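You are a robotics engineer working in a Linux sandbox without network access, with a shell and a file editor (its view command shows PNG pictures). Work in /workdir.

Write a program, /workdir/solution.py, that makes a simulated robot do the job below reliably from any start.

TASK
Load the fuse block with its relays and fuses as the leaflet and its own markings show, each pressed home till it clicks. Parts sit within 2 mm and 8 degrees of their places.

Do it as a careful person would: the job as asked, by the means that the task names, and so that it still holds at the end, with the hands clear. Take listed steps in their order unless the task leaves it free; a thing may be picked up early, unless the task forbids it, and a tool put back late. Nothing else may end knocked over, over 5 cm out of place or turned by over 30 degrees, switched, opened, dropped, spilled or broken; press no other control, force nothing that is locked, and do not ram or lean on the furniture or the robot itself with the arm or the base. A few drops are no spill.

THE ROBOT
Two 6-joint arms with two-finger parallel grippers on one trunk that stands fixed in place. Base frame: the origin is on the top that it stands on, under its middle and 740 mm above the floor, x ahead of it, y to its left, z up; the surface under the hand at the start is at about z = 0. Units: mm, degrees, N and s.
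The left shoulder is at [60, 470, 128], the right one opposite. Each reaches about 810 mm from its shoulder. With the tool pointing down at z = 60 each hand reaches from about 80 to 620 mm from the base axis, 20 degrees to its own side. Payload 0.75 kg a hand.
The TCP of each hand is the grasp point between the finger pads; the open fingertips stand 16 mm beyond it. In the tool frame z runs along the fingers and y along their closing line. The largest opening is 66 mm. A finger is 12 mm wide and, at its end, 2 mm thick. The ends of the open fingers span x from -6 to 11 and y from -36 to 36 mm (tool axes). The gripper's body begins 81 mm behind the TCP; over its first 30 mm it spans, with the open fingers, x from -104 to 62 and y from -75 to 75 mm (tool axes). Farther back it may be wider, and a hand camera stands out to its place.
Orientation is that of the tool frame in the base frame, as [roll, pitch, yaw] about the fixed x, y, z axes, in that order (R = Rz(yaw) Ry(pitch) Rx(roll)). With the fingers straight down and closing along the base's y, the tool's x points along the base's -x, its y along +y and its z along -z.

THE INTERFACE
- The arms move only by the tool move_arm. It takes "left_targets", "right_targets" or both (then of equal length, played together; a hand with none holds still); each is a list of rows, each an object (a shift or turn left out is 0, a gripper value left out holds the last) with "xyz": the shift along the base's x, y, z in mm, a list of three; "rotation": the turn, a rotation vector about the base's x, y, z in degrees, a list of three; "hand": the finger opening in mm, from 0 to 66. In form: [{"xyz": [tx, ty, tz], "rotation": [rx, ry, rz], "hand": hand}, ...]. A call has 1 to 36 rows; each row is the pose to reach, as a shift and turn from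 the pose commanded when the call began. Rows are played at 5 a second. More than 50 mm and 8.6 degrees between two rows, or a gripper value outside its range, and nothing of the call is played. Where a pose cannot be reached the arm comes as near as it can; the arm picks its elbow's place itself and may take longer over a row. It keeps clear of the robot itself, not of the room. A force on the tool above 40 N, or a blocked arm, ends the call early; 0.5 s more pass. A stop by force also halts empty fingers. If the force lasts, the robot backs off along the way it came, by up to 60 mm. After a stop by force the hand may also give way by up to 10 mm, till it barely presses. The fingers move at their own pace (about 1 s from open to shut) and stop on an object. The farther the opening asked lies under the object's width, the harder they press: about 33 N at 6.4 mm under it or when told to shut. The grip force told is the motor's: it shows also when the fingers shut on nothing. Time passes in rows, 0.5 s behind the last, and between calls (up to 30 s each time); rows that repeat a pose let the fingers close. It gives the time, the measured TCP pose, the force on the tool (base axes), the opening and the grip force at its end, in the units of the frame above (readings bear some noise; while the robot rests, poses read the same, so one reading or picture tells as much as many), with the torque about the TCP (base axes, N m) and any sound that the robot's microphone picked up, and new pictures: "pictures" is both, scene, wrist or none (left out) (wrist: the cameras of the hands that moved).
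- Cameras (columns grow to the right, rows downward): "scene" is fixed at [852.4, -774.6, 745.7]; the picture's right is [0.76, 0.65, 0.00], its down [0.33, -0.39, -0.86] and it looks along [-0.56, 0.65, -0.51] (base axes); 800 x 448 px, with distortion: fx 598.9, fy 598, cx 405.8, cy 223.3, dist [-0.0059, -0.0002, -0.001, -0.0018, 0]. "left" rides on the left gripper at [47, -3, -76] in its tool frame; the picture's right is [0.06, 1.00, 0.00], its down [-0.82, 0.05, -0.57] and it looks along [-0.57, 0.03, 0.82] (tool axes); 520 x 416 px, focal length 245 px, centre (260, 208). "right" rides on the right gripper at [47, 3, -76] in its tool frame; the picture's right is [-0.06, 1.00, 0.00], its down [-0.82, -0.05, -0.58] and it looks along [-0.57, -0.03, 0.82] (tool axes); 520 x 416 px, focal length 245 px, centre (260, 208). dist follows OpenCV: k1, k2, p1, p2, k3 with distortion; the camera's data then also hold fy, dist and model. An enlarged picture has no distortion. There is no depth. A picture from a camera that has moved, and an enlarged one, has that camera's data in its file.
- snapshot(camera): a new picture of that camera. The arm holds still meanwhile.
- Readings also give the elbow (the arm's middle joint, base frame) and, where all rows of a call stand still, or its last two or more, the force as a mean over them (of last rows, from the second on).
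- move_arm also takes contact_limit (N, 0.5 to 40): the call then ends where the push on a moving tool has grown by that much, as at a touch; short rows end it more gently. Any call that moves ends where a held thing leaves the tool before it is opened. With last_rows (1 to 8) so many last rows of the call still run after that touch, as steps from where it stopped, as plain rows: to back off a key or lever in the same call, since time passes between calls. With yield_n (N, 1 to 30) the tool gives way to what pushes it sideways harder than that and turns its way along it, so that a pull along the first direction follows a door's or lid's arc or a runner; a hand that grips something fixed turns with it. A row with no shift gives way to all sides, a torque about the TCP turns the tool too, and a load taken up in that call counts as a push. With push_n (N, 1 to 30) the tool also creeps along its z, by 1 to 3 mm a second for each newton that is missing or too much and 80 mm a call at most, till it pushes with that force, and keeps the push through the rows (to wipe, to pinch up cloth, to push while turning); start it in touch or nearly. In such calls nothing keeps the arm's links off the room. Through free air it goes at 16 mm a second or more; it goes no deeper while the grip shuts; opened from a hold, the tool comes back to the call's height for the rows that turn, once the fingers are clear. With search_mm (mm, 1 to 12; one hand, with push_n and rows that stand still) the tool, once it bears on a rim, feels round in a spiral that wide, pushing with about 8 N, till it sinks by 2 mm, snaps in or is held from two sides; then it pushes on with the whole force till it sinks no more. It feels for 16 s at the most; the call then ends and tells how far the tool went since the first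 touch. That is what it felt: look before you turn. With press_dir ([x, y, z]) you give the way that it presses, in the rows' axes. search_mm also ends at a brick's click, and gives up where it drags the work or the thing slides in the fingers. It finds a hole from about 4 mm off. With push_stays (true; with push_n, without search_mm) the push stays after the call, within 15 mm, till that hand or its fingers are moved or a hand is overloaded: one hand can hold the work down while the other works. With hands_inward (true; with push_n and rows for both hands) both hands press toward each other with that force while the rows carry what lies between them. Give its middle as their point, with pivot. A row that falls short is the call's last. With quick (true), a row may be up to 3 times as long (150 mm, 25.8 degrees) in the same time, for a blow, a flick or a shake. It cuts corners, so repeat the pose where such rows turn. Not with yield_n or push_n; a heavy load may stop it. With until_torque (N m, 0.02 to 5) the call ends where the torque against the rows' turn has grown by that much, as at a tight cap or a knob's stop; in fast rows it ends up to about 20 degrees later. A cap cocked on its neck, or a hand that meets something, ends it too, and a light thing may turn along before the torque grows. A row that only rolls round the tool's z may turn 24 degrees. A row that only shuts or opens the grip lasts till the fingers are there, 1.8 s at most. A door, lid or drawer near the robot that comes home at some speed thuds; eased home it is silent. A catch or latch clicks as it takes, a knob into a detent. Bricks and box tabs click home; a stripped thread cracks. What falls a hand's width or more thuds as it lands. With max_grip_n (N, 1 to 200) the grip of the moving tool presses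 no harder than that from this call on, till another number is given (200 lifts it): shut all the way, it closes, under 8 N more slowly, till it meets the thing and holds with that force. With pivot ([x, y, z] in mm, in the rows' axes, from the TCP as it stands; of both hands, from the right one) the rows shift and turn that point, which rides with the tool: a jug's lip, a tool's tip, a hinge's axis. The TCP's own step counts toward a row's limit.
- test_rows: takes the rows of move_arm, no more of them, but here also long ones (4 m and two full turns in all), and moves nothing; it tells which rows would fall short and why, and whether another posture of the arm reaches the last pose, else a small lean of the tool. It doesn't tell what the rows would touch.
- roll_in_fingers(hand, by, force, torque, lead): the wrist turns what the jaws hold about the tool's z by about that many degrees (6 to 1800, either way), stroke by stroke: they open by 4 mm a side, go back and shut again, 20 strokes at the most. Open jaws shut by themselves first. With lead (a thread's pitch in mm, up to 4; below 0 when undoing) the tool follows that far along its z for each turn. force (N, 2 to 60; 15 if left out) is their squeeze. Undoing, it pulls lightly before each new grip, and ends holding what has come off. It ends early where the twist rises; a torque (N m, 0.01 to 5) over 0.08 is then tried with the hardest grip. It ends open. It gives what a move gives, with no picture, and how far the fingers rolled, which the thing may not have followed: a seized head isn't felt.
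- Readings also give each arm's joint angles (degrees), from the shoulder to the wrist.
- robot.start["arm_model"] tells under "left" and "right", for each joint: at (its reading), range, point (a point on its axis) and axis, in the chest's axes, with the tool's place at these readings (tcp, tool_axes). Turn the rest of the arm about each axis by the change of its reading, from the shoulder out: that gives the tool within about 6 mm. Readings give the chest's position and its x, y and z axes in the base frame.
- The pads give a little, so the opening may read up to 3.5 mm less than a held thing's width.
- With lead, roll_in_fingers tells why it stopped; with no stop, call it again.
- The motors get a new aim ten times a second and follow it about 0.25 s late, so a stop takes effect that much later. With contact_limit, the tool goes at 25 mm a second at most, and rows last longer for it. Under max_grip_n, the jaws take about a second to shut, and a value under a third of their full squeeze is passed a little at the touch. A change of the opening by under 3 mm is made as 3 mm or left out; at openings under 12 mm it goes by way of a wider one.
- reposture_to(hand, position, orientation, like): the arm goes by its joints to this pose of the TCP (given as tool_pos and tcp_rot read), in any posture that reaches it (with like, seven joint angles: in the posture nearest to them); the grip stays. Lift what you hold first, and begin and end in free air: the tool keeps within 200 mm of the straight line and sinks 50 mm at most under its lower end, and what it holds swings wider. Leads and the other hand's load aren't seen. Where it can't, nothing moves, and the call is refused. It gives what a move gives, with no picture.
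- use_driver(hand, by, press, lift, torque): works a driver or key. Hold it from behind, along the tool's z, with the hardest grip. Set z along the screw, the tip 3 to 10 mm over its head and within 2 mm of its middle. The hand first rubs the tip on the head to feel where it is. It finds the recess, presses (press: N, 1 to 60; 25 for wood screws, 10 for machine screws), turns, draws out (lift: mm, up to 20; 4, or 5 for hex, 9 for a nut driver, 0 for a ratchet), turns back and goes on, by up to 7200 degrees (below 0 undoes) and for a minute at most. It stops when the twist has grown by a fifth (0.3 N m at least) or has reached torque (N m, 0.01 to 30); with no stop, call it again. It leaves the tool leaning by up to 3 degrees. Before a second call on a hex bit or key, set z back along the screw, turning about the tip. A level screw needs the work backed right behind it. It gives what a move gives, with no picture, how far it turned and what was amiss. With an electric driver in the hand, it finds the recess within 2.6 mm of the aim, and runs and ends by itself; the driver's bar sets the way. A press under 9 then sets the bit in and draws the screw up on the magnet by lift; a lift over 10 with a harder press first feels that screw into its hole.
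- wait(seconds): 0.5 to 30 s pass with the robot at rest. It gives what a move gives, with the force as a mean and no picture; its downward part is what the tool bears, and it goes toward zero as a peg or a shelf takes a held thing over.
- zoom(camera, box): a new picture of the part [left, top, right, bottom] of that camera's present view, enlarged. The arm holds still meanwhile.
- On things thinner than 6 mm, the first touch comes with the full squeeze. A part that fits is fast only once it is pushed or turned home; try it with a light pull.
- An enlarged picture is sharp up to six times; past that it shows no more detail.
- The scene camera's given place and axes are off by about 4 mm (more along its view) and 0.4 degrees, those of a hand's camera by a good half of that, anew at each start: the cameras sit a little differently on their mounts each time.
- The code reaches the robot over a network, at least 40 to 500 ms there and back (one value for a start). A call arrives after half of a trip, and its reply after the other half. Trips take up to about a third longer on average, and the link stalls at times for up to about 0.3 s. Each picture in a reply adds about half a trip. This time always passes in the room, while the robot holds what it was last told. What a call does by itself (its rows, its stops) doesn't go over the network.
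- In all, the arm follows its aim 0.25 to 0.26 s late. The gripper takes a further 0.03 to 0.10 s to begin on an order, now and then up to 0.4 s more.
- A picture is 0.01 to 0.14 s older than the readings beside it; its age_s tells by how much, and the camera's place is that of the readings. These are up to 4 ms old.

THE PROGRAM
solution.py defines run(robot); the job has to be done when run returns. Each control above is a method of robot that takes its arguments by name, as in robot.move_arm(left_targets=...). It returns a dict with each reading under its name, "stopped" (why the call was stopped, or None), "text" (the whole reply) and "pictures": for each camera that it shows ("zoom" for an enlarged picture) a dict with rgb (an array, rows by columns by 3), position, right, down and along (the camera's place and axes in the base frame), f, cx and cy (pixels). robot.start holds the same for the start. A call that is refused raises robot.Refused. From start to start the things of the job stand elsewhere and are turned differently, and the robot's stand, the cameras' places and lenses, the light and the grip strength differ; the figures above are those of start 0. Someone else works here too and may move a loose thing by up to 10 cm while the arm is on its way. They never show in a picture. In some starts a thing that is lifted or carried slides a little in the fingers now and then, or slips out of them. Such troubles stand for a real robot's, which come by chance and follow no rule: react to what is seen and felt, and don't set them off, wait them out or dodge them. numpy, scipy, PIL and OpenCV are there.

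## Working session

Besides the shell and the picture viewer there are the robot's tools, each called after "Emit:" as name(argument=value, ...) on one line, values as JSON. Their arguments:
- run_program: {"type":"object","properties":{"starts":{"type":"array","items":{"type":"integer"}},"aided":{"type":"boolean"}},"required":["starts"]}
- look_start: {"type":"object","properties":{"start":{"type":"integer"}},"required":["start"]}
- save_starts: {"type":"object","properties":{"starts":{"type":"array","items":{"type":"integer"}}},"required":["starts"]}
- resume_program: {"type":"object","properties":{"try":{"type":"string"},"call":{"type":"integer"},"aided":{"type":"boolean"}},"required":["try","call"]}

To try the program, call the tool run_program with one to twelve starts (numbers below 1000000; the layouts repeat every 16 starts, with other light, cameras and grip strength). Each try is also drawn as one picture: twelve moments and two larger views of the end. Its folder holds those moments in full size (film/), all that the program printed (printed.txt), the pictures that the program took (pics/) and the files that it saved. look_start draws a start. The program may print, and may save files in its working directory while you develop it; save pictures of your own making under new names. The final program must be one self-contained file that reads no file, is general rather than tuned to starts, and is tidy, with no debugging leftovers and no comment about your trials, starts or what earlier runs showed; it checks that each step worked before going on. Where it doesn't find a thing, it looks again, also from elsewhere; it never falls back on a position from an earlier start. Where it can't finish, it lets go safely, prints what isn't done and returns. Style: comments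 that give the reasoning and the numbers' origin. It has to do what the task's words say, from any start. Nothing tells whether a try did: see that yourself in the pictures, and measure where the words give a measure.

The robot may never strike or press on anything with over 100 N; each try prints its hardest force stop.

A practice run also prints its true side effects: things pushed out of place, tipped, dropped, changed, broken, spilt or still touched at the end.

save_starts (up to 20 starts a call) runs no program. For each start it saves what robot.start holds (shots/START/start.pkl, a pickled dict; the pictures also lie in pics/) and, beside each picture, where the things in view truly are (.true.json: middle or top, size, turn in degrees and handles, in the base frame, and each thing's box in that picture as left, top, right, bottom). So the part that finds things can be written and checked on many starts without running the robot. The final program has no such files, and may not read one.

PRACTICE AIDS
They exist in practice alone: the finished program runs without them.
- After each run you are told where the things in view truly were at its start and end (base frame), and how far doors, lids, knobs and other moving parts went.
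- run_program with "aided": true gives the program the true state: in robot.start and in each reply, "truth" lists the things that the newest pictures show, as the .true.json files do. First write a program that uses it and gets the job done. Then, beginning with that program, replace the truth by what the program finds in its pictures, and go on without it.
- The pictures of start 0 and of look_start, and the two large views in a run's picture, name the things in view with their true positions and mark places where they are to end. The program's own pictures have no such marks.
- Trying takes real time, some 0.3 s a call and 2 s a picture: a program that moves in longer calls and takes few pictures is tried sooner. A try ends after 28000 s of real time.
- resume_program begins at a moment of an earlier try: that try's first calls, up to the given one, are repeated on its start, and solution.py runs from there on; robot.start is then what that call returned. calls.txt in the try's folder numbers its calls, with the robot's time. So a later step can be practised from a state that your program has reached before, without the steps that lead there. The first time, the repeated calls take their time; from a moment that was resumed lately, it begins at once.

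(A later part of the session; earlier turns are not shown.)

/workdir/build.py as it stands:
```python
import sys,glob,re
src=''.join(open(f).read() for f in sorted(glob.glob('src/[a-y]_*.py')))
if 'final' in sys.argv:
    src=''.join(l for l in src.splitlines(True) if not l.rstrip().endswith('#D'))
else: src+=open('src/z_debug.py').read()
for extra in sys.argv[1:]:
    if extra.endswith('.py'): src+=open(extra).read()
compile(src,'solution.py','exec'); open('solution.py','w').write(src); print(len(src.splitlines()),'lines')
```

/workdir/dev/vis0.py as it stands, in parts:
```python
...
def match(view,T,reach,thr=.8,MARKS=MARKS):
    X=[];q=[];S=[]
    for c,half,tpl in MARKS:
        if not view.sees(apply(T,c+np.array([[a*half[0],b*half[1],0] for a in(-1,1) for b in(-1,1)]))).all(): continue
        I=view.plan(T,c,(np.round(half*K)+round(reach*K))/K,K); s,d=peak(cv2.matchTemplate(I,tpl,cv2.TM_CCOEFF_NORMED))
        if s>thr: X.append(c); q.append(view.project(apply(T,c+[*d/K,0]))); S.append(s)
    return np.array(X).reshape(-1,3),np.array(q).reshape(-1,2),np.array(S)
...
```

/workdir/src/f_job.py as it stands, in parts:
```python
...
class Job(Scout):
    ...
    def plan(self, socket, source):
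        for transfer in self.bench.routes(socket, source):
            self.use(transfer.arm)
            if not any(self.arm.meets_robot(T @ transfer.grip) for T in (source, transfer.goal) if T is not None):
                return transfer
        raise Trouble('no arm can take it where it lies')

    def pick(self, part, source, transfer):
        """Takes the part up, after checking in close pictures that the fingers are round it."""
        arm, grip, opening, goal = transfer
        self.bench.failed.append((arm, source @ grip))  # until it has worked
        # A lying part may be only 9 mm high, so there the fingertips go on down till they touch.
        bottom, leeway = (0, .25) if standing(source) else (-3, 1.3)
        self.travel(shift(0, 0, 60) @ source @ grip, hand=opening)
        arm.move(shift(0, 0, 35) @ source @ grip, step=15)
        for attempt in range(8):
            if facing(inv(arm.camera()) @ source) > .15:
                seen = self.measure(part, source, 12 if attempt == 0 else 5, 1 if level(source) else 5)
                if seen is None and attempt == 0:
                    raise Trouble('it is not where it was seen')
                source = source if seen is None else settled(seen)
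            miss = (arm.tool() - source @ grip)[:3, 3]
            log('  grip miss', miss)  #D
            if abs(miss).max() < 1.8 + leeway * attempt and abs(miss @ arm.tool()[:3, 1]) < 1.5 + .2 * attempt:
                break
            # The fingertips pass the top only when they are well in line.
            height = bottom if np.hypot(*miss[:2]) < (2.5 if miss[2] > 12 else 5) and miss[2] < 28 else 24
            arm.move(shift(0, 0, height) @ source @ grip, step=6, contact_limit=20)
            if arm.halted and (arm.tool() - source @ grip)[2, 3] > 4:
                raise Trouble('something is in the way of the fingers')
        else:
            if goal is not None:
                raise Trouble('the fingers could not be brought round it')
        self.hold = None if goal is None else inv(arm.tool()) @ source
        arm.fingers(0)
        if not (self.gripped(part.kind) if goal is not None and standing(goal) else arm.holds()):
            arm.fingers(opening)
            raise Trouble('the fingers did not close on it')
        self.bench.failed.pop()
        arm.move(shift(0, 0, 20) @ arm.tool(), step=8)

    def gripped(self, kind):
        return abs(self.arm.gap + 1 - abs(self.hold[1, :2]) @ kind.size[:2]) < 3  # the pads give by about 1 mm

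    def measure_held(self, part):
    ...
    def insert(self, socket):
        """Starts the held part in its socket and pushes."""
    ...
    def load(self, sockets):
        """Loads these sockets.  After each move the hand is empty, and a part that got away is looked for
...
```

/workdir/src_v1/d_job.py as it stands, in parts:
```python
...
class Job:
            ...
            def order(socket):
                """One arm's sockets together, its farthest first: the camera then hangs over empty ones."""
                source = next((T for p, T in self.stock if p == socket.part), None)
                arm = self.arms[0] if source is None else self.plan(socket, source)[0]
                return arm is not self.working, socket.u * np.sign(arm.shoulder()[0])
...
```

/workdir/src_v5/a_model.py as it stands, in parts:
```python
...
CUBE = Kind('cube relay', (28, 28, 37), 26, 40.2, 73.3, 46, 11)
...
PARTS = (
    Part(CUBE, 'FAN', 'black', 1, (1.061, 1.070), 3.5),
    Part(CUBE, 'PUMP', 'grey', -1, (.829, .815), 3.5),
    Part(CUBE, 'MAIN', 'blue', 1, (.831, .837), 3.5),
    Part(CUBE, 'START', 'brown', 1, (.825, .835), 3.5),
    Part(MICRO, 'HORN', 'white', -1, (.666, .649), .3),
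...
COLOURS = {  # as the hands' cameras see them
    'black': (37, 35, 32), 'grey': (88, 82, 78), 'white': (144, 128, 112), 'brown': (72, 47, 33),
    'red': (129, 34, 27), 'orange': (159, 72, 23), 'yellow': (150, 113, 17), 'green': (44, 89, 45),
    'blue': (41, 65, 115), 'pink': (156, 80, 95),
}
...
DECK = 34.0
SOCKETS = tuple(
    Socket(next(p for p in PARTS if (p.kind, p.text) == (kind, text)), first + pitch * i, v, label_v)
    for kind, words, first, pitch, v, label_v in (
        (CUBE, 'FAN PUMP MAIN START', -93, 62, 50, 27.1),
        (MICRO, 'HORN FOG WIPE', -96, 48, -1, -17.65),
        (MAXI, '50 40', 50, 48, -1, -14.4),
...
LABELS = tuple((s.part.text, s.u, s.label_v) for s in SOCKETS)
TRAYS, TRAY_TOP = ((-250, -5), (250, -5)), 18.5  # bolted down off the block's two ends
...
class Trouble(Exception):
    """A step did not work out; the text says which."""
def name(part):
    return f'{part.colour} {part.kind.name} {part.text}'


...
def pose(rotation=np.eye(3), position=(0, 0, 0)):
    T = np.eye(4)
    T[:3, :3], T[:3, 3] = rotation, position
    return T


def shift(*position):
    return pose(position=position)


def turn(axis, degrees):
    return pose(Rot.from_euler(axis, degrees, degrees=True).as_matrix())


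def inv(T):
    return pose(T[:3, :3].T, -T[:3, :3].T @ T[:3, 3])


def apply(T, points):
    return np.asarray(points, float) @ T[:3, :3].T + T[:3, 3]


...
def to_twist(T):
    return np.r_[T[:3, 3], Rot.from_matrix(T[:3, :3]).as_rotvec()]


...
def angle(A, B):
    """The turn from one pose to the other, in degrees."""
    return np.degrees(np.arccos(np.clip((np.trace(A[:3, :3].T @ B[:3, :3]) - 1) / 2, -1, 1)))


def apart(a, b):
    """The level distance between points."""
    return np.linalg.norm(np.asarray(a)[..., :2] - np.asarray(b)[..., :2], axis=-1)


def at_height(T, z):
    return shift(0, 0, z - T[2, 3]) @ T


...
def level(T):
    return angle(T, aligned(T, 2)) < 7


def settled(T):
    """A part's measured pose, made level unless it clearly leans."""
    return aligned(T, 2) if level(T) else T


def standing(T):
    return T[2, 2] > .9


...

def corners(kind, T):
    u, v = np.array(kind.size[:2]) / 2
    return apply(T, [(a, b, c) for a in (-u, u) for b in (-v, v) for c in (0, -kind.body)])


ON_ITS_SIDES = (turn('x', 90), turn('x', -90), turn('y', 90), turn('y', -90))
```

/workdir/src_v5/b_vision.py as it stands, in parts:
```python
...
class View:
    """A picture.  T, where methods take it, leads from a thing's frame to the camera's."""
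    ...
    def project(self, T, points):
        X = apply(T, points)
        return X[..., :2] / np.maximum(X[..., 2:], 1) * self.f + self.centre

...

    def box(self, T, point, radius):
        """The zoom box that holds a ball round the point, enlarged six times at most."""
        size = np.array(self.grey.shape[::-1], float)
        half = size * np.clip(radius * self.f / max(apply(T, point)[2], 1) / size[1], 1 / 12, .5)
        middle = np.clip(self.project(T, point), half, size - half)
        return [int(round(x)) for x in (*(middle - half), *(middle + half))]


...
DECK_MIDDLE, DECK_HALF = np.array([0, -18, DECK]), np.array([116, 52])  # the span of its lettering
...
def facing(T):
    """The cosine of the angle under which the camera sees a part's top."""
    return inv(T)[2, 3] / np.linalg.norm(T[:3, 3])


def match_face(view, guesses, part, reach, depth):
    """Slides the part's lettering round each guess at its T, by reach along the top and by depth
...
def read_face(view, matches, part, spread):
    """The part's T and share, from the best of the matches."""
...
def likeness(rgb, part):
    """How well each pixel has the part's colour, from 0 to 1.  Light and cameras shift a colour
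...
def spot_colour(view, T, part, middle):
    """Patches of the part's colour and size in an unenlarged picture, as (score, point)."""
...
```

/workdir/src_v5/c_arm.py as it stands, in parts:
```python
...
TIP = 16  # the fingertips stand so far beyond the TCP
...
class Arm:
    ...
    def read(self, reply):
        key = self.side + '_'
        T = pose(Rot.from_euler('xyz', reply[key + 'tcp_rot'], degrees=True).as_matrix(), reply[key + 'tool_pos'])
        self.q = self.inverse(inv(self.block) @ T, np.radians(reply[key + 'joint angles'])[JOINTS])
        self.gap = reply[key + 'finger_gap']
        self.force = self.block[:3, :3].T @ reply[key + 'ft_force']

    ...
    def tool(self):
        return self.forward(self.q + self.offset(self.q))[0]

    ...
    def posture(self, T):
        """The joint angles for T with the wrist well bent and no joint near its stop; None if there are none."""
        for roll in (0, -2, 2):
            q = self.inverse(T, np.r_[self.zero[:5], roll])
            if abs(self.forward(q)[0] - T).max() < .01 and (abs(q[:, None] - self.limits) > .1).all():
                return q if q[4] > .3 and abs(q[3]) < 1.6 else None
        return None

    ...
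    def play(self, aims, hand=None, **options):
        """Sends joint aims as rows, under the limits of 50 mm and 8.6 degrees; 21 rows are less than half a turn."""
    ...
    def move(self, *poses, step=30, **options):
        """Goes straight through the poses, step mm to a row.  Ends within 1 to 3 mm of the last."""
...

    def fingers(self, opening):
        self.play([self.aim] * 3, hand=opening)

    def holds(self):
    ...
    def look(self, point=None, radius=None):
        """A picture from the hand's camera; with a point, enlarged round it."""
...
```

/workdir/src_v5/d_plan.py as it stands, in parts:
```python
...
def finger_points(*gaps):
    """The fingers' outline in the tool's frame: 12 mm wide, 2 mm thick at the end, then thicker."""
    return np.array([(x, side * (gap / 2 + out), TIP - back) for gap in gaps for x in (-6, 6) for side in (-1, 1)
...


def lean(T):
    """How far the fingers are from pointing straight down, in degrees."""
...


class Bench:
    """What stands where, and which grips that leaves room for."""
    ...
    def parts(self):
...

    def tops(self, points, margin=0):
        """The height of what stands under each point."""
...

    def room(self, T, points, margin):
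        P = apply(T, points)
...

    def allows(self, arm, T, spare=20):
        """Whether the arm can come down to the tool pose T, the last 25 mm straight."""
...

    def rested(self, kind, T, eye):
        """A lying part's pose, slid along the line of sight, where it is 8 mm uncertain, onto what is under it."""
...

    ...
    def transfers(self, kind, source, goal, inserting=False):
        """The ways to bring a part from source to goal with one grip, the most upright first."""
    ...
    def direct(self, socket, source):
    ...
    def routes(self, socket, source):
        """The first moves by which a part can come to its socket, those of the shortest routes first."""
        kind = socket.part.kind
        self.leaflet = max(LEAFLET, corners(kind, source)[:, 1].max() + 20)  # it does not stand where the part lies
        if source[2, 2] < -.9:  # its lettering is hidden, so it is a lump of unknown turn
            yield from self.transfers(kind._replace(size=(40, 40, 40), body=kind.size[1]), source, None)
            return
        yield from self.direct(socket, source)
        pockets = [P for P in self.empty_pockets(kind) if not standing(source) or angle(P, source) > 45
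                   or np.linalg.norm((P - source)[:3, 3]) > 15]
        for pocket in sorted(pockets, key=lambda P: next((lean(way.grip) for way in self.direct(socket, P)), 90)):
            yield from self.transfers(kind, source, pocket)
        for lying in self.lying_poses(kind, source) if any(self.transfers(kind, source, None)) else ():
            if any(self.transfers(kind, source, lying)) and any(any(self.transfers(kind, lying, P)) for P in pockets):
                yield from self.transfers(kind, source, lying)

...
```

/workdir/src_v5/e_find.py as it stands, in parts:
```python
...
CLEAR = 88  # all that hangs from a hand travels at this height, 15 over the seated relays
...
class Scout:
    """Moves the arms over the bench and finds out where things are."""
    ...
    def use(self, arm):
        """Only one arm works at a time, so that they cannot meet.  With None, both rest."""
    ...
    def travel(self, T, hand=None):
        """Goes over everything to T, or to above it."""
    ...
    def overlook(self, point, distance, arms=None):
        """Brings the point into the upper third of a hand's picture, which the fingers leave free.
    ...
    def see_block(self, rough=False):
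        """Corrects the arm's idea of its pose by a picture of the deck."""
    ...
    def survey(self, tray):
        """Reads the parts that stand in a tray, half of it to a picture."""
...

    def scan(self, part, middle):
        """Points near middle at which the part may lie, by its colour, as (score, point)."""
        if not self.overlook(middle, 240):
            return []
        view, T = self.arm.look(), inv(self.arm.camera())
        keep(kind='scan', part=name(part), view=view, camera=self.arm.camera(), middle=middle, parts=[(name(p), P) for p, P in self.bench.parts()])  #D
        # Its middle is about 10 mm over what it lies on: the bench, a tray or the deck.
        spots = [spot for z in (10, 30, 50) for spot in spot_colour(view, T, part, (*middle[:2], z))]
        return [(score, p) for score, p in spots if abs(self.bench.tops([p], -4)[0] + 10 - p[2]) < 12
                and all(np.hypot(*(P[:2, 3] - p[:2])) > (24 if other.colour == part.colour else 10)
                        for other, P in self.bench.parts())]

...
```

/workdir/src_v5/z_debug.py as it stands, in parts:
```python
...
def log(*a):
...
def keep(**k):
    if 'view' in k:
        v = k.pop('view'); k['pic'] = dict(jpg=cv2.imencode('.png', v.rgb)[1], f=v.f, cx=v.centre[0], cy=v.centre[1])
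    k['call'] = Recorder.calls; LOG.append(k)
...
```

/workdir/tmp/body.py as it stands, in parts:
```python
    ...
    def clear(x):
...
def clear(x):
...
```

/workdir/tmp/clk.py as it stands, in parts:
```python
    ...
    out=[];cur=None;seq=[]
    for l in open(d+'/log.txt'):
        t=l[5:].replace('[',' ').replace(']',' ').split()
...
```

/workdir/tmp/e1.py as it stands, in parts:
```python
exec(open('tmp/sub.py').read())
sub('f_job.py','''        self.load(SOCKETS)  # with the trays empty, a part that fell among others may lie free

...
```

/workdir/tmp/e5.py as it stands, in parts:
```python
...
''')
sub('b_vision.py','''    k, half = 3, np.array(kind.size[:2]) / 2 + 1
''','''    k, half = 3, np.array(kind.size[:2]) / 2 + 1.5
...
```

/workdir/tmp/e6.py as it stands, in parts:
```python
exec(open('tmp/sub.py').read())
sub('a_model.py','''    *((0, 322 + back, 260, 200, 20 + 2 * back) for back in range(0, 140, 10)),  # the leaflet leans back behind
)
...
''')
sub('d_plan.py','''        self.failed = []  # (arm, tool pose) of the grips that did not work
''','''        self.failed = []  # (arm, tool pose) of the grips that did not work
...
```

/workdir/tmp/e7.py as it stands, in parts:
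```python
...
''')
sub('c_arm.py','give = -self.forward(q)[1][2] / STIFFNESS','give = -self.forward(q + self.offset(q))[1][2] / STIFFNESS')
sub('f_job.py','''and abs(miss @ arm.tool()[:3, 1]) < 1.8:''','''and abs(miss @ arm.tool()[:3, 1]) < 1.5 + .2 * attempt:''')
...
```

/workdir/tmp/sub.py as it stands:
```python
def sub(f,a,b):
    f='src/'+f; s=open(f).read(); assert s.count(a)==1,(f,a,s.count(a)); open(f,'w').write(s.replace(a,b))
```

```bash
cd /workdir && cat > tmp/e2.py <<'EOF'
exec(open('tmp/sub.py').read())
sub('a_model.py','''def corners(kind, T):
    u, v = np.array(kind.size[:2]) / 2
    return apply(T, [(a, b, c) for a in (-u, u) for b in (-v, v) for c in (0, -kind.body)])
''','''def corners(kind, T, margin=0):
    u, v = np.array(kind.size[:2]) / 2 + margin
    return apply(T, [(a, b, c) for a in (-u, u) for b in (-v, v) for c in (margin, -kind.body)])


def twin(T, eye):
    """The other pose in which a part's top looks the same from there: tipped the opposite way."""
    sight = (T[:3, 3] - eye) / np.linalg.norm(T[:3, 3] - eye)
    return pose((np.eye(3) - 2 * np.outer(sight, sight)) @ T[:3, :3] * [1, 1, -1], T[:3, 3])


def above(T, height):
    """A tool pose, raised within the plane that lies midway between the fingers."""
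    up = np.eye(3)[2] - T[2, 1] * T[:3, 1]
    return shift(*height * up / up[2]) @ T
''')
sub('b_vision.py','''    def box(self, T, point, radius):''','''    def paint_out(self, T, points):
        """Covers the body with these corners in a colour that no part has."""
        if (apply(T, points)[:, 2] > 10).all():
            outline = cv2.convexHull(self.project(T, points).astype('i4'))
            self.rgb = cv2.fillConvexPoly(self.rgb.copy(), outline, (0, 255, 255))

    def box(self, T, point, radius):''')
s=open('src/e_find.py').read()
a=s.index('    def scan(self'); 
s=s[:a]+'''    def look_for_strays(self, *where):
        """A picture in which the parts that are accounted for have lost their colours, and its T."""
        view, T = self.arm.look(*where), inv(self.arm.camera())
        view.raw = view.rgb  #D
        for part, P in self.bench.parts():
            view.paint_out(T, corners(part.kind, P, 3))
        return view, T

    def scan(self, part, middle):
        """Points near middle at which the part may lie, by its colour, as (score, point)."""
        if not self.overlook(middle, 240):
            return []
        view, T = self.look_for_strays()
        keep(kind='scan', part=name(part), view=view, camera=self.arm.camera(), middle=middle, parts=[(name(p), P) for p, P in self.bench.parts()])  #D
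        # Its middle is about 10 mm over what it lies on: the bench, a tray or the deck.
        spots = [spot for z in (10, 30, 50) for spot in spot_colour(view, T, part, (*middle[:2], z))]
        return [(score, p) for score, p in spots if abs(self.bench.tops([p], -4)[0] + 10 - p[2]) < 12]

    def read_at(self, part, point, view, reach, expected):
        """The part's pose if its lettering shows within reach of the point.  Tried are the expected poses, the
        level ones, and leaning ones that face the camera within 30 degrees, as they do from one side or other."""
        camera = self.arm.camera()
        frontal = pose(Rot.align_vectors([camera[:3, 3] - point], [(0, 0, 1)])[0].as_matrix())
        leans = [frontal] + [frontal @ turn('z', side) @ turn('x', 30) for side in range(0, 360, 60)]
        turns = [R for yaw in (turn('z', yaw) for yaw in range(0, 360, 8))
                 for R in (yaw, *(yaw @ side for side in ON_ITS_SIDES), *(leaning @ yaw for leaning in leans))]
        poses = [inv(camera) @ T for T in expected + [shift(*point) @ R @ shift(0, 0, part.kind.body / 2) for R in turns]]
        matches = match_face(view, [T for T in poses if facing(T) > .25], part, reach, 5 + reach / 3)
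        # The same word, or one much like it, also stands on the deck and on other parts.
        others = view.project(inv(camera), [(u, v, DECK) for _, u, v in LABELS]
                              + [apply(P, (0, other.lift, 0)) for other, P in self.bench.parts()])
        matches = [(score, T) for score, T in matches
                   if apart(others, view.project(T, (0, part.lift, 0))).min() > 6 * view.f / T[2, 3]]
        for group in ([match for match in matches[:100] if level(camera @ match[1])], matches):
            seen, share = read_face(view, group, part, (10, 10, 10, 6, 6, 6))
            log('  read at', point, round(share, 2), (camera @ seen)[:3, 3], np.degrees(to_twist(camera @ seen)[3:]))  #D
            keep(kind='orbit', part=name(part), view=view, seen=seen, camera=camera, share=share, point=point) if share > .82 or group is matches else 0  #D
            if share > .82:
                return camera @ seen
        return None

    def viewpoints(self, point):
        """Takes a camera to six sides of the point in turn, as far as the arms reach."""
        unseen = list(range(0, 360, 60))
        for arm in sorted(self.arms, key=lambda arm: arm is not self.arm):
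            views = []
            for yaw in unseen:
                # From 90 mm aside the point shows between the open fingers.
                T = at_height(shift(*point) @ turn('z', yaw) @ shift(90, 0, 0) @ turn('x', 180), CLEAR + TIP)
                if self.bench.allows(arm, T) and self.bench.room(T, finger_points(66), 10) > 10:
                    views.append((arm.posture(T)[5], yaw, T))
            for _, yaw, T in sorted(views, key=lambda v: v[0]):
                self.use(arm)
                self.travel(T, hand=66)
                unseen.remove(yaw)
                if apart(point, DECK_MIDDLE) < 200:
                    self.see_block(rough=True)
                yield arm.camera()[:3, 3]

    def walk_round(self, socket, point, reach):
        """Looks for the socket's part round the point, and notes its pose if it is read there.  Gives how
        well the point had its colour from all sides."""
        part, sightings, colours = socket.part, [], []
        for eye in self.viewpoints(point):
            view, T = self.look_for_strays(point, reach + 22)
            colours.append(likeness(view.plan(T, point, (10, 10), 1, view.rgb), part).mean())
            found = self.read_at(part, point, view, reach, sightings)
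            if found is not None:
                # One picture leaves open which way a leaning top is tipped; a second from elsewhere tells.
                both = [self.bench.rested(part.kind, settled(P), eye) for P in (found, twin(found, eye))]
                sure = [P for P in both if any(angle(P, other) < 15 for other in sightings)]
                sightings = sure + sightings + both
                if sure:
                    break
        if sightings:
            self.bench.loose[socket] = sightings[0]
            log('  FOUND', len(sightings), sightings[0][:3, 3], np.degrees(to_twist(sightings[0])[3:]))  #D
        log('  colours', np.array(colours))  #D
        return np.percentile(colours, 25) if len(colours) > 2 else 0

    def may_be_lump(self, part, point):
        """Whether its colour alone tells the part there.  Trays, block and cable are as white, grey or
        black as some relays, and the leaflet pictures all the parts."""
        dull = np.ptp(COLOURS[part.colour]) < 35
        return point[1] < self.bench.leaflet - 10 and not (dull and self.bench.tops([point], 8)[0] > 0)

    def search(self, socket, hint):
        """Finds the socket's part: in a tray, round the hint where it was lost, then all over the bench."""
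        part, bench, tried = socket.part, self.bench, []
        log('SEARCH', name(part), hint)  #D
        for tray in TRAYS:
            if socket not in bench.loose and (hint is None or apart(hint, tray) < 160):
                self.survey(tray)
        # On a tray a white part shows by its lettering alone, and so does a black one on the block.
        if socket not in bench.loose and hint is not None and bench.tops([hint], 15)[0] > 0:
            self.walk_round(socket, np.r_[hint[:2], min(bench.tops([hint], 15)[0], CUBE.mouth) + 12], 32)
        # A picture covers 110 mm along u and 400 along v.
        near = [] if hint is None else [(hint[0] + du, hint[1] + dv, 10) for du, dv in ((-110, 0), (0, 50), (0, -50), (110, 0))]
        for middles in (near, [(u, v, 10) for v in (0, -200) for u in range(-440, 441, 110)]):
            if socket in bench.loose:
                return
            spots = sorted((spot for middle in middles for spot in self.scan(part, middle)), key=lambda s: -s[0])
            log('  spots', spots[:6])  #D
            lumps = []
            for score, point in spots:
                if len(lumps) < 5 and all(apart(point, other) > 15 for other in tried):
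                    tried.append(point)
                    colour = self.walk_round(socket, point, 14)
                    if socket in bench.loose:
                        return
                    lumps.append((min(score, colour) * self.may_be_lump(part, point), point))
            plain, point = max(lumps, key=lambda lump: lump[0], default=(0, None))
            if plain > .2 and middles is near:  # its colour is plain to see, so it stands on its lettering
                bench.loose[socket] = at_height(shift(*point) @ turn('x', 180), bench.tops([point])[0])
        if socket not in bench.loose:
            raise Trouble('it was not found')
'''
open('src/e_find.py','w').write(s)
sub('z_debug.py',"cv2.imencode('.png', v.rgb)","cv2.imencode('.png', getattr(v, 'raw', v.rgb))")
sub('c_arm.py','''    def fingers(self, opening):
        self.play([self.aim] * 3, hand=opening)
''','''    def fingers(self, opening, newtons=200):
        self.play([self.aim] * 3, hand=opening, max_grip_n=newtons)
''')
sub('f_job.py','''        self.travel(shift(0, 0, 60) @ source @ grip, hand=opening)
        arm.move(shift(0, 0, 35) @ source @ grip, step=15)
''','''        self.travel(shift(0, 0, 25) @ above(source @ grip, 35), hand=opening)
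        arm.move(above(source @ grip, 35), step=15)
''')
sub('f_job.py','''            miss = (arm.tool() - source @ grip)[:3, 3]
''','''            high = (arm.tool() - source @ grip)[2, 3]
            miss = np.r_[(arm.tool() - above(source @ grip, high))[:2, 3], high]
''')
sub('f_job.py','''abs(miss @ arm.tool()[:3, 1]) <''','''abs(miss[:2] @ arm.tool()[:2, 1]) <''')
sub('f_job.py','''(2.5 if miss[2] > 12 else 5) and miss[2] < 28 else 24
            arm.move(shift(0, 0, height) @ source @ grip, step=6''','''(2.5 if high > 12 else 5) and high < 28 else 24
            arm.move(above(source @ grip, height), step=6''')
sub('f_job.py','''        arm.fingers(0)
        if not (self.gripped''','''        gently = not (standing(source) and level(source))  # out of its pocket, a finger may shut against a wall
        arm.fingers(0, 14 if gently else 200)
        if not (self.gripped''')
sub('f_job.py','''        arm.move(shift(0, 0, 20) @ arm.tool(), step=8)

    def gripped''','''        arm.move(shift(0, 0, 20) @ arm.tool(), step=8)
        if gently:
            arm.fingers(0)

    def gripped''')
sub('d_plan.py','''        for pocket in sorted(pockets, key=lambda P: next((lean(way.grip) for way in self.direct(socket, P)), 90)):
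            yield from self.transfers(kind, source, pocket)
''','''        leans = [next((lean(way.grip) for way in self.direct(socket, P)), 90) for P in pockets]
        if min(leans, default=90) == 90:  # the socket itself is blocked
            return
        for i in np.argsort(leans, kind='stable'):
            yield from self.transfers(kind, source, pockets[i])
''')
EOF
python tmp/e2.py && python build.py && cat > tmp/t1.py <<'EOF'
import sys,time,pickle,glob; sys.path.insert(0,'.'); sys.path.insert(0,'tmp')
from solution import *
import solution as S
from show import tile
BY={name(p):p for p in PARTS}
def view(e):
    p=e['pic']; return View(dict(rgb=cv2.imdecode(p['jpg'],1),f=p['f'],cx=p['cx'],cy=p['cy'],right=[1,0,0],down=[0,1,0],along=[0,0,1],position=[0,0,0]))
E,N=pickle.load(open('tmp/orbits.pkl','rb'))
class A: pass
sc=Scout.__new__(Scout); sc.bench=Bench([]); sc.arm=A()
rng=np.random.default_rng(1)
done=set()
for e in E:
    k=(e['run'],e['part'],round(facing(e['seen']),1))
    if facing(e['seen'])<.6 or k in done: continue
    done.add(k)
    # pretend the world is tilted, so that the part leans
    W=shift(*e['point'])@turn('z',rng.uniform(0,360))@turn('x',30)@shift(*-np.array(e['point']))
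    cam=shift(0,-600,0)@W@e['camera']; sc.arm.camera=lambda:cam
    t=time.time(); f=sc.read_at(BY[e['part']],e['point']+[0,-600,0],view(e),14,[])
    print(k,'none' if f is None else [round(angle(P,cam@e['seen'])) for P in (f,twin(f,cam[:3,3]))],round(time.time()-t,1))
EOF
python tmp/t1.py
```

```text
1615 lines
('022_start2', 'pink cartridge fuse 30', np.float64(0.6)) [103, 1] 3.1
('024_start37', 'grey cube relay PUMP', np.float64(0.7)) [0, 88] 2.7
('024_start38', 'blue cube relay MAIN', np.float64(0.7)) [0, 98] 3.1
('025_start2', 'blue maxi fuse 60', np.float64(0.7)) [96, 0] 1.9
('025_start2', 'red maxi fuse 50', np.float64(0.6)) [0, 106] 1.8
('025_start2', 'orange maxi fuse 40', np.float64(0.6)) [1, 104] 2.0
('025_start2', 'green cartridge fuse 40', np.float64(0.9)) [1, 42] 2.5
('025_start5', 'blue cube relay MAIN', np.float64(0.7)) [0, 91] 3.3
('025_start5', 'green cartridge fuse 40', np.float64(0.6)) [106, 1] 2.3
('026_start0', 'red cartridge fuse 50', np.float64(0.6)) [0, 104] 2.6
('026_start2', 'blue maxi fuse 60', np.float64(0.6)) [0, 104] 2.0
('027_start2', 'red cartridge fuse 50', np.float64(0.8)) [0, 73] 2.5
('027_start2', 'red cartridge fuse 50', np.float64(0.6)) [0, 106] 3.1
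('027_start5', 'green cartridge fuse 40', np.float64(0.7)) [0, 83] 2.7
('028_start38', 'blue cube relay MAIN', np.float64(0.7)) none 3.1
('030_start55', 'blue cartridge fuse 20', np.float64(0.7)) [0, 92] 2.9
```

```bash
cd /workdir && cat > tmp/e3.py <<'EOF'
exec(open('tmp/sub.py').read())
s=open('src/e_find.py').read()
a=s.index('        for group in ([match'); b=s.index('    def viewpoints')
s=s[:a]+'''        seen, share = read_face(view, matches, part, (10, 10, 10, 8, 8, 8))
        log('  read at', point, round(share, 2), (camera @ seen)[:3, 3], np.degrees(to_twist(camera @ seen)[3:]))  #D
        keep(kind='orbit', part=name(part), view=view, seen=seen, camera=camera, share=share, point=point)  #D
        return camera @ seen if share > .82 else None

'''+s[b:]
open('src/e_find.py','w').write(s)
sub('e_find.py','''                sightings = sure + sightings + both
''','''                sightings = sorted(sure or sightings + both, key=lambda P: not level(P))
''')
EOF
python tmp/e3.py && cat > tmp/x_drop.py <<'EOF'


class Job(Job):
    N = 6
    def pick(self, part, source, transfer):
        super().pick(part, source, transfer)
        if part in self.todrop and transfer.goal is not None:
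            self.todrop.remove(part); rng = self.rng; arm = self.arm
            back = arm.tool(); mode = rng.choice(list('AABC')); a = rng.uniform(0, 6.3); off = np.array([np.cos(a), np.sin(a), 0])
            if mode == 'A': T = shift(*off * rng.uniform(3, 8)) @ at_height(back, rng.uniform(60, 110))
            else:
                f = rng.uniform(0, 1) if mode == 'B' else 1
                T = at_height(shift(*f * (transfer.goal - source)[:3, 3]) @ back, 126)
                self.travel(T)
                if mode == 'C':
                    self.see_block()
                    T = shift(*off * rng.uniform(0, 4)) @ shift(0, 0, part.kind.mouth + part.kind.size[2] - part.kind.seated + rng.uniform(6, 25)) @ transfer.goal @ inv(self.hold)
            self.hold = None
            arm.move(T, step=12); arm.fingers(arm.gap + 12); arm.move(at_height(arm.tool(), 126)); arm.fingers(0)
            r = self.robot.move_arm(**{arm.side + '_targets': [{}]}, pictures='both')
            for t in r['truth'] if isinstance(r['truth'], list) else r['truth'].get('things', []):
                if t['name'].startswith(part.colour) and part.kind.name.split()[0] in t['name']:
                    log('DROPPED', mode, name(part), T[:2, 3], apply(inv(arm.block), t.get('centre', t.get('top'))), [v for k, v in t.items() if k not in ('centre', 'name', 'box', 'size')])
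            raise Trouble('it slipped out of the fingers')

    def load(self, sockets):
        if not hasattr(self, 'rng'):
            self.rng = np.random.default_rng(int(abs(self.robot.start['left_tool_pos'][0]) * 10))
            self.chosen = [SOCKETS[i] for i in self.rng.permutation(16)[:self.N]]
            self.todrop = [s.part for s in self.chosen]
        super().load(sockets)
        if len(sockets) == 17:
            print('OUTCOME', [(name(s.part), s in self.bench.done) for s in SOCKETS if s not in self.bench.done])


_run = run
def run(robot):
    global print
    import builtins
    print = lambda *a: builtins.print(*a) if str(a[0]).startswith('OUTCOME') else None
    _run(robot)
EOF
python build.py tmp/x_drop.py
```

```text
1653 lines
```

Emit:
run_program(starts=[0,2,5,7], aided=true)

```text
start 0: the program ran to its end; ended at 4545 s after 1885 calls; force stops 0; side effects: none; picture: runs/031_start0/film.png
truly, at the start (base frame, mm): black cube relay middle [127.0, -294.0, 22.0], turned 89.0 degrees; grey cube relay middle [77.0, -292.0, 22.0], turned 89.0 degrees; blue cube relay middle [128.0, -240.0, 22.0], turned 89.0 degrees; brown cube relay middle [78.0, -238.0, 22.0], turned 89.0 degrees; white micro relay middle [178.0, -241.0, 22.0], turned 89.0 degrees; green micro relay middle [227.0, -296.0, 22.0], turned 89.0 degrees; black micro relay middle [177.0, -295.0, 22.0], turned 89.0 degrees; red maxi fuse middle [124.0, 207.0, 20.0], turned 89.0 degrees; orange maxi fuse middle [84.0, 208.0, 20.0], turned 89.0 degrees; yellow maxi fuse middle [125.0, 261.0, 20.0], turned 89.0 degrees; blue maxi fuse middle [85.0, 262.0, 20.0], turned 89.0 degrees; pink cartridge fuse middle [204.0, 205.0, 24.0], turned 89.0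 degrees; green cartridge fuse middle [164.0, 206.0, 24.0], turned 89.0 degrees; blue cartridge fuse middle [244.0, 204.0, 24.0], turned 89.0 degrees; red cartridge fuse middle [165.0, 260.0, 24.0], turned 89.0 degrees; yellow cartridge fuse middle [245.0, 258.0, 24.0], turned 89.0 degrees
truly, at the end (base frame, mm): black cube relay middle [102.0, -109.0, 55.0], turned 89.0 degrees; grey cube relay middle [104.0, -47.0, 55.0], turned 89.0 degrees; blue cube relay middle [105.0, 15.0, 55.0], turned 89.0 degrees; brown cube relay middle [107.0, 77.0, 55.0], turned 89.0 degrees; white micro relay middle [23.0, -197.0, 8.0], turned 135.0 degrees; green micro relay middle [154.0, -65.0, 55.0], turned 88.0 degrees; black micro relay middle [156.0, -17.0, 55.0], turned 89.0 degrees; red maxi fuse middle [157.0, 33.0, 53.0], turned 89.0 degrees; orange maxi fuse middle [158.0, 81.0, 53.0], turned 89.0 degrees; yellow maxi fuse middle [206.0, 79.0, 53.0], turned 89.0 degrees; blue maxi fuse middle [205.0, 32.0, 53.0], turned 89.0 degrees; pink cartridge fuse middle [204.0, -2.0, 48.0], turned 88.0 degrees; green cartridge fuse middle [202.0, -98.0, 48.0], turned 88.0 degrees; blue cartridge fuse middle [202.0, -74.0, 48.0], turned 88.0 degrees; red cartridge fuse middle [139.0, 367.0, 6.0], turned -33.0 degrees; yellow cartridge fuse middle [203.0, -26.0, 48.0], turned 88.0 degrees
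OUTCOME [('white micro relay HORN', False), ('red cartridge fuse 50', False)]

start 2: the program ran to its end; ended at 5932 s after 2570 calls; force stops 0; side effects: none; picture: runs/031_start2/film.png
truly, at the start (base frame, mm): black cube relay middle [202.0, 227.0, 22.0], turned -89.0 degrees; grey cube relay middle [252.0, 228.0, 22.0], turned -89.0 degrees; blue cube relay middle [203.0, 173.0, 22.0], turned -89.0 degrees; brown cube relay middle [253.0, 174.0, 22.0], turned -89.0 degrees; white micro relay middle [153.0, 172.0, 22.0], turned -89.0 degrees; green micro relay middle [102.0, 226.0, 22.0], turned -89.0 degrees; black micro relay middle [152.0, 226.0, 22.0], turned -89.0 degrees; red maxi fuse middle [224.0, -273.0, 20.0], turned -89.0 degrees; orange maxi fuse middle [264.0, -272.0, 20.0], turned -89.0 degrees; yellow maxi fuse middle [225.0, -327.0, 20.0], turned -89.0 degrees; blue maxi fuse middle [265.0, -326.0, 20.0], turned -89.0 degrees; pink cartridge fuse middle [144.0, -274.0, 24.0], turned -89.0 degrees; green cartridge fuse middle [184.0, -273.0, 24.0], turned -89.0 degrees; blue cartridge fuse middle [104.0, -274.0, 24.0], turned -89.0 degrees; red cartridge fuse middle [185.0, -327.0, 24.0], turned -89.0 degrees; yellow cartridge fuse middle [105.0, -328.0, 24.0], turned -89.0 degrees
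truly, at the end (base frame, mm): 
OUTCOME [('red maxi fuse 50', False), ('orange maxi fuse 40', False), ('green cartridge fuse 40', False)]

start 5: the program ran to its end; ended at 4409 s after 2011 calls; force stops 0; side effects: none; picture: runs/031_start5/film.png
truly, at the start (base frame, mm): black cube relay middle [379.0, 118.0, 22.0], turned -97.0 degrees; grey cube relay middle [428.0, 112.0, 22.0], turned -97.0 degrees; blue cube relay middle [372.0, 64.0, 22.0], turned -97.0 degrees; brown cube relay middle [422.0, 58.0, 22.0], turned -97.0 degrees; white micro relay middle [323.0, 70.0, 22.0], turned -97.0 degrees; green micro relay middle [279.0, 129.0, 22.0], turned -97.0 degrees; black micro relay middle [329.0, 124.0, 22.0], turned -97.0 degrees; red maxi fuse middle [336.0, -380.0, 20.0], turned -97.0 degrees; orange maxi fuse middle [375.0, -385.0, 20.0], turned -97.0 degrees; yellow maxi fuse middle [329.0, -434.0, 20.0], turned -97.0 degrees; blue maxi fuse middle [369.0, -439.0, 20.0], turned -97.0 degrees; pink cartridge fuse middle [256.0, -371.0, 24.0], turned -97.0 degrees; green cartridge fuse middle [296.0, -376.0, 24.0], turned -97.0 degrees; blue cartridge fuse middle [216.0, -367.0, 24.0], turned -97.0 degrees; red cartridge fuse middle [290.0, -429.0, 24.0], turned -97.0 degrees; yellow cartridge fuse middle [210.0, -420.0, 24.0], turned -97.0 degrees
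truly, at the end (base frame, mm): black cube relay middle [386.0, -68.0, 55.0], turned -97.0 degrees; grey cube relay middle [379.0, -130.0, 55.0], turned -97.0 degrees; blue cube relay middle [372.0, -191.0, 55.0], turned -97.0 degrees; brown cube relay middle [365.0, -253.0, 55.0], turned -97.0 degrees; white micro relay middle [336.0, -59.0, 55.0], turned -96.0 degrees; green micro relay middle [330.0, -107.0, 55.0], turned -97.0 degrees; black micro relay middle [324.0, -155.0, 55.0], turned -97.0 degrees; red maxi fuse middle [319.0, -204.0, 53.0], turned -97.0 degrees; orange maxi fuse middle [313.0, -252.0, 53.0], turned -97.0 degrees; yellow maxi fuse middle [251.0, -244.0, 47.0], turned -95.0 degrees; blue maxi fuse middle [271.0, -199.0, 53.0], turned -97.0 degrees; pink cartridge fuse middle [370.0, -345.0, 6.0], turned -71.0 degrees; green cartridge fuse middle [286.0, -70.0, 48.0], turned -97.0 degrees; blue cartridge fuse middle [283.0, -94.0, 48.0], turned -97.0 degrees; red cartridge fuse middle [281.0, -117.0, 48.0], turned -97.0 degrees; yellow cartridge fuse middle [278.0, -141.0, 48.0], turned -97.0 degrees
OUTCOME [('yellow maxi fuse 20', False), ('pink cartridge fuse 30', False)]

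start 7: the program ran to its end; ended at 2596 s after 1358 calls; force stops 0; side effects: none; picture: runs/031_start7/film.png
truly, at the start (base frame, mm): black cube relay middle [365.0, 158.0, 22.0], turned -92.0 degrees; grey cube relay middle [415.0, 156.0, 22.0], turned -92.0 degrees; blue cube relay middle [363.0, 104.0, 22.0], turned -92.0 degrees; brown cube relay middle [413.0, 102.0, 22.0], turned -92.0 degrees; white micro relay middle [313.0, 105.0, 22.0], turned -92.0 degrees; green micro relay middle [265.0, 160.0, 22.0], turned -92.0 degrees; black micro relay middle [315.0, 159.0, 22.0], turned -92.0 degrees; red maxi fuse middle [366.0, -343.0, 20.0], turned -92.0 degrees; orange maxi fuse middle [406.0, -344.0, 20.0], turned -92.0 degrees; yellow maxi fuse middle [364.0, -397.0, 20.0], turned -92.0 degrees; blue maxi fuse middle [404.0, -398.0, 20.0], turned -92.0 degrees; pink cartridge fuse middle [286.0, -340.0, 24.0], turned -92.0 degrees; green cartridge fuse middle [326.0, -341.0, 24.0], turned -92.0 degrees; blue cartridge fuse middle [246.0, -339.0, 24.0], turned -92.0 degrees; red cartridge fuse middle [324.0, -395.0, 24.0], turned -92.0 degrees; yellow cartridge fuse middle [244.0, -393.0, 24.0], turned -92.0 degrees
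truly, at the end (base frame, mm): black cube relay middle [389.0, -27.0, 55.0], turned -92.0 degrees; grey cube relay middle [387.0, -89.0, 55.0], turned -92.0 degrees; blue cube relay middle [385.0, -151.0, 55.0], turned -91.0 degrees; brown cube relay middle [383.0, -213.0, 55.0], turned -91.0 degrees; white micro relay middle [338.0, -23.0, 55.0], turned -92.0 degrees; green micro relay middle [336.0, -71.0, 55.0], turned -92.0 degrees; black micro relay middle [335.0, -119.0, 55.0], turned -92.0 degrees; red maxi fuse middle [333.0, -168.0, 54.0], turned -92.0 degrees; orange maxi fuse middle [332.0, -217.0, 53.0], turned -92.0 degrees; yellow maxi fuse middle [284.0, -215.0, 53.0], turned -92.0 degrees; blue maxi fuse middle [286.0, -167.0, 53.0], turned -92.0 degrees; pink cartridge fuse middle [290.0, -13.0, 48.0], turned -91.0 degrees; green cartridge fuse middle [289.0, -37.0, 48.0], turned -91.0 degrees; blue cartridge fuse middle [288.0, -62.0, 48.0], turned -91.0 degrees; red cartridge fuse middle [288.0, -85.0, 48.0], turned -91.0 degrees; yellow cartridge fuse middle [287.0, -110.0, 48.0], turned -91.0 degrees
OUTCOME []
```

```bash
cd /workdir; cat > tmp/dr.py <<'EOF'
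"""per dropped part, one line of events: dr.py GLOB"""
import sys,re,glob
for r in sorted(glob.glob(sys.argv[1])):
    ev={};cur=None;order=[]
    for l in open(r+'/log.txt'):
        t=re.sub(r'\s+',' ',l.strip()); t=re.sub(r'(\d)\.\d*',r'\1',t).replace('[ ','[').replace(' ]',']')
        m=re.match(r'(\d+) (==|SEARCH|DROPPED \w) (\w+ \w+ \w+ \w+)(.*)',t)
        if m:
            cur=m.group(3); e=ev.setdefault(cur,[])
            if m.group(2)[0]=='D':
                if cur not in order: order.append(cur); e.clear()
                e.append(m.group(1)+m.group(2)[-1]+''.join(re.findall(r'\[[-\d ]+\]',m.group(4))[:2]))
            elif m.group(2)=='==':
                g=re.search(r'goal (.*)',t).group(1); z=None if g=='None' else int(g.strip('[]').split()[2])
                e.append(m.group(1)+('tumble' if z is None else 'SOCK' if z>55 else 'pocket' if z>33 else 'lay'))
        elif cur and 'FOUND' in t: ev[cur].append('F'+t.split('FOUND ')[1])
        elif cur and 'TROUBLE' in t:
            x='!'+' '.join(t.split()[2:6])
            if not (ev[cur] and re.match(r'\d+[ABC]\[',ev[cur][-1])): ev[cur].append(x)
            if cur not in order: order.append(cur)
        elif cur and 'result' in t and 'True' in t: ev[cur].append('OK')
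    print(r[5:])
    for p in order:
        e=ev[p]; print(' ',p.replace(' fuse','').replace(' relay',''),' '.join(e[:9]),('... +%d '%(len(e)-9)+e[-1]) if len(e)>9 else '')
EOF
python tmp/dr.py 'runs/031*'
```

```text
031_start0
  green micro FOG 228A[-279 -82][-296 -49 26] 558tumble 596tumble F1 [-223 -234 11] [-0 90 0] 636pocket 665SOCK OK 
  white micro HORN 294B[-99 -0][-186 126 8] 
  yellow maxi 20 809A[272 33][359 24 4] F2 [342 15 4] [79 -50 -50] 832lay 851pocket 886SOCK OK 
  pink cartridge 30 934A[285 -45][221 -40 23] F1 [255 -79 25] [-54 77 54] 1132SOCK OK 1160pocket 1192SOCK OK 
  green cartridge 40 971A[221 -0][269 -41 23] F2 [251 -45 28] [65 -59 -64] 1225pocket 1258SOCK OK !no arm can take 
  blue cartridge 20 993SOCK !it is not where F1 [208 -85 33] [0 -37 0] 1014SOCK OK 
  red cartridge 50 1057A[278 -9][380 27 5] F2 [368 31 6] [51 -91 -91] F2 [368 32 6] [51 -91 -91] !no arm can take F2 [368 32 6] [51 -91 -91] !no arm can take F2 [368 32 6] [51 -91 -91] !no arm can take F2 [367 32 6] [51 -91 -91] ... +9 F2 [368 34 6] [51 -91 -91]
031_start2
  blue cube MAIN 93A[-221 13][-237 76 30] F2 [-250 86 32] [-37 -84 -37] 206lay 226pocket 257SOCK OK 
  red maxi 50 423A[231 44][210 37 34] F1 [144 -34 31] [11 -89 11] 1933lay !it is not where F1 [167 -6 11] [71 65 65] 1958lay 1983pocket !the fingers did not F1 [167 0 11] [70 66 66] ... +7 F1 [161 -40 31] [69 -69 69]
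  blue maxi 60 555A[274 80][431 82 16] 1209tumble 1252tumble F2 [450 181 14] [-125 4 125] 1289pocket 1323SOCK OK 
  orange maxi 40 682A[227 69][166 87 11] 
  yellow maxi 20 742SOCK OK !no arm can take 
  green cartridge 40 1383SOCK !it slipped out of !it was not found !it was not found !no arm can take 
  red cartridge 50 1550SOCK !it slipped out of F1 [149 14 -16] [71 65 65] F1 [154 10 -16] [71 65 65] !no arm can take F1 [154 11 -15] [71 65 65] !no arm can take F1 [154 11 -16] [71 65 65] !no arm can take ... +9 OK
  pink cartridge 30 1354SOCK OK 1630SOCK OK !no arm can take 
031_start5
  blue cube MAIN 142A[-214 21][-216 20 31] F1 [-230 -1 32] [86 -28 -28] 208lay 227pocket 265SOCK OK 
  red maxi 50 445A[224 41][208 35 20] F1 [275 72 31] [-0 -0 0] F1 [212 10 23] [88 17 17] 744lay 763pocket !it is not where F2 [212 10 23] [88 17 17] 808lay 830pocket ... +2 OK
  yellow maxi 20 511C[97 -51][99 -56 42] 962tumble !it slipped out of !it was not found !it was not found 
  blue maxi 60 710A[269 76][401 107 1] F2 [396 121 4] [-89 1 -1] 865lay 888pocket 925SOCK OK 
  pink cartridge 30 1187B[181 -44][185 69 3] F2 [189 50 6] [88 21 21] 1333SOCK OK !no arm can take F2 [190 50 6] [88 21 21] !no arm can take F2 [188 51 6] [88 21 21] !no arm can take ... +14 F2 [190 52 6] [88 20 20]
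  green cartridge 40 1227A[228 1][167 53 3] F2 [163 35 6] [90 -0 -0] 1512lay 1531pocket 1562SOCK OK 
031_start7
  black cube FAN 97C[-95 49][-166 99 14] F1 [-80 28 37] [-0 -0 178] F1 [-164 80 14] [-26 112 -112] 229lay 252pocket 281SOCK OK 
  brown cube START 154SOCK OK !no arm can take 
  black micro WIPE 339A[-273 -31][-421 -75 7] F1 [-415 -63 7] [-88 20 -20] 465pocket !it did not go !it did not go !it did not go F1 [-450 64 37] [0 -0 -88] 555SOCK OK 
  blue maxi 60 654C[53 -47][45 -148 4] F2 [59 -139 4] [-83 40 -40] 782lay 807pocket 837SOCK OK 
  yellow maxi 20 725SOCK !it slipped out of 869tumble F2 [386 117 14] [-127 0 127] 910lay 932pocket 964SOCK OK 
  pink cartridge 30 1013A[221 -47][274 36 21] F1 [295 34 26] [52 83 56] 1181SOCK OK 1211pocket 1250SOCK OK 
  yellow cartridge 60 1145B[222 -78][254 -130 6] F2 [242 -139 7] [119 15 -119] 1287pocket 1315SOCK OK 
```

```bash
cd /workdir && grep -h "left the tool" runs/031*/log.txt | cut -c1-130; python - <<'EOF'
import pickle
for r,a,b in (('031_start2',1391,1399),('031_start2',1557,1563),('031_start7',731,740)):
    L=pickle.load(open(f'runs/{r}/log.pkl','rb'))
    for e in L:
        if e['kind']=='move_arm' and a<=e['call']<=b:
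            s='right' if 'right_targets' in e['args'] else 'left'; R=e['r']
            print(e['call'],{k:v for k,v in e['args'].items() if 'targets' not in k},R[s+'_tool_pos'],R[s+'_finger_gap'],R[s+'_grasp_force'])
EOF
```

```text
2051   ! stopped in row 3 (right hand): the held thing left the tool [reset] [] [ 0.2  0.1 -3.1] 0.0
 971   ! stopped in row 5 (right hand): the held thing left the tool [reset] [] [-0.52 -1.57 -2.6 ] 28.1
1392 {'max_grip_n': 200} [186.5, -270.2, 44.0] 10.8 32.7
1393 {} [186.4, -272.0, 63.3] 10.8 33.1
1394 {} [187.5, -274.8, 132.5] 10.8 32.7
1395 {} [124.0, 30.1, 125.3] 10.8 32.8
1397 {} [132.3, 35.5, 87.2] 10.8 32.9
1398 {'max_grip_n': 200} [132.2, 34.8, 84.2] 22.8 0.1
1399 {} [134.3, 34.7, 132.7] 22.8 0.0
1557 {'contact_limit': 20} [188.7, -327.0, 44.8] 31.7 0.1
1559 {'max_grip_n': 200} [188.7, -327.1, 44.8] 10.8 32.8
1560 {} [189.7, -327.9, 64.8] 10.8 33.0
1561 {} [190.1, -329.3, 132.5] 10.8 33.0
1562 {} [170.7, -231.3, 132.0] 10.8 33.5
1563 {} [171.0, -229.9, 133.1] 10.8 33.2
732 {'contact_limit': 20} [363.6, -394.4, 39.5] 28.9 0.0
734 {'max_grip_n': 200} [363.0, -394.4, 37.8] 7.8 33.3
735 {} [362.9, -393.0, 57.1] 7.8 33.0
736 {} [367.5, -389.6, 91.3] 7.8 33.1
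737 {'max_grip_n': 200} [367.6, -389.5, 91.7] 19.7 0.1
738 {} [366.9, -388.2, 126.9] 19.7 0.1
739 {'max_grip_n': 200} [366.7, -387.9, 127.2] 0.0 25.3
740 {'pictures': 'both'} [366.7, -387.9, 127.2] 0.0 26.3
```

```bash
cd /workdir && python - <<'EOF'
import cv2,glob,numpy as np
ims=[]
for s in (0,2,5):
    im=cv2.imread(f'runs/031_start{s}/film.png'); h,w=im.shape[:2]; print(im.shape); ims.append(im[h-int(w/2*448/800):])
im=np.vstack(ims); cv2.imwrite('tmp/a.png',cv2.resize(im,None,fx=1400/im.shape[1],fy=1400/im.shape[1]))
EOF
```

```text
(1000, 1280, 3)
(1000, 1280, 3)
(1000, 1280, 3)
```

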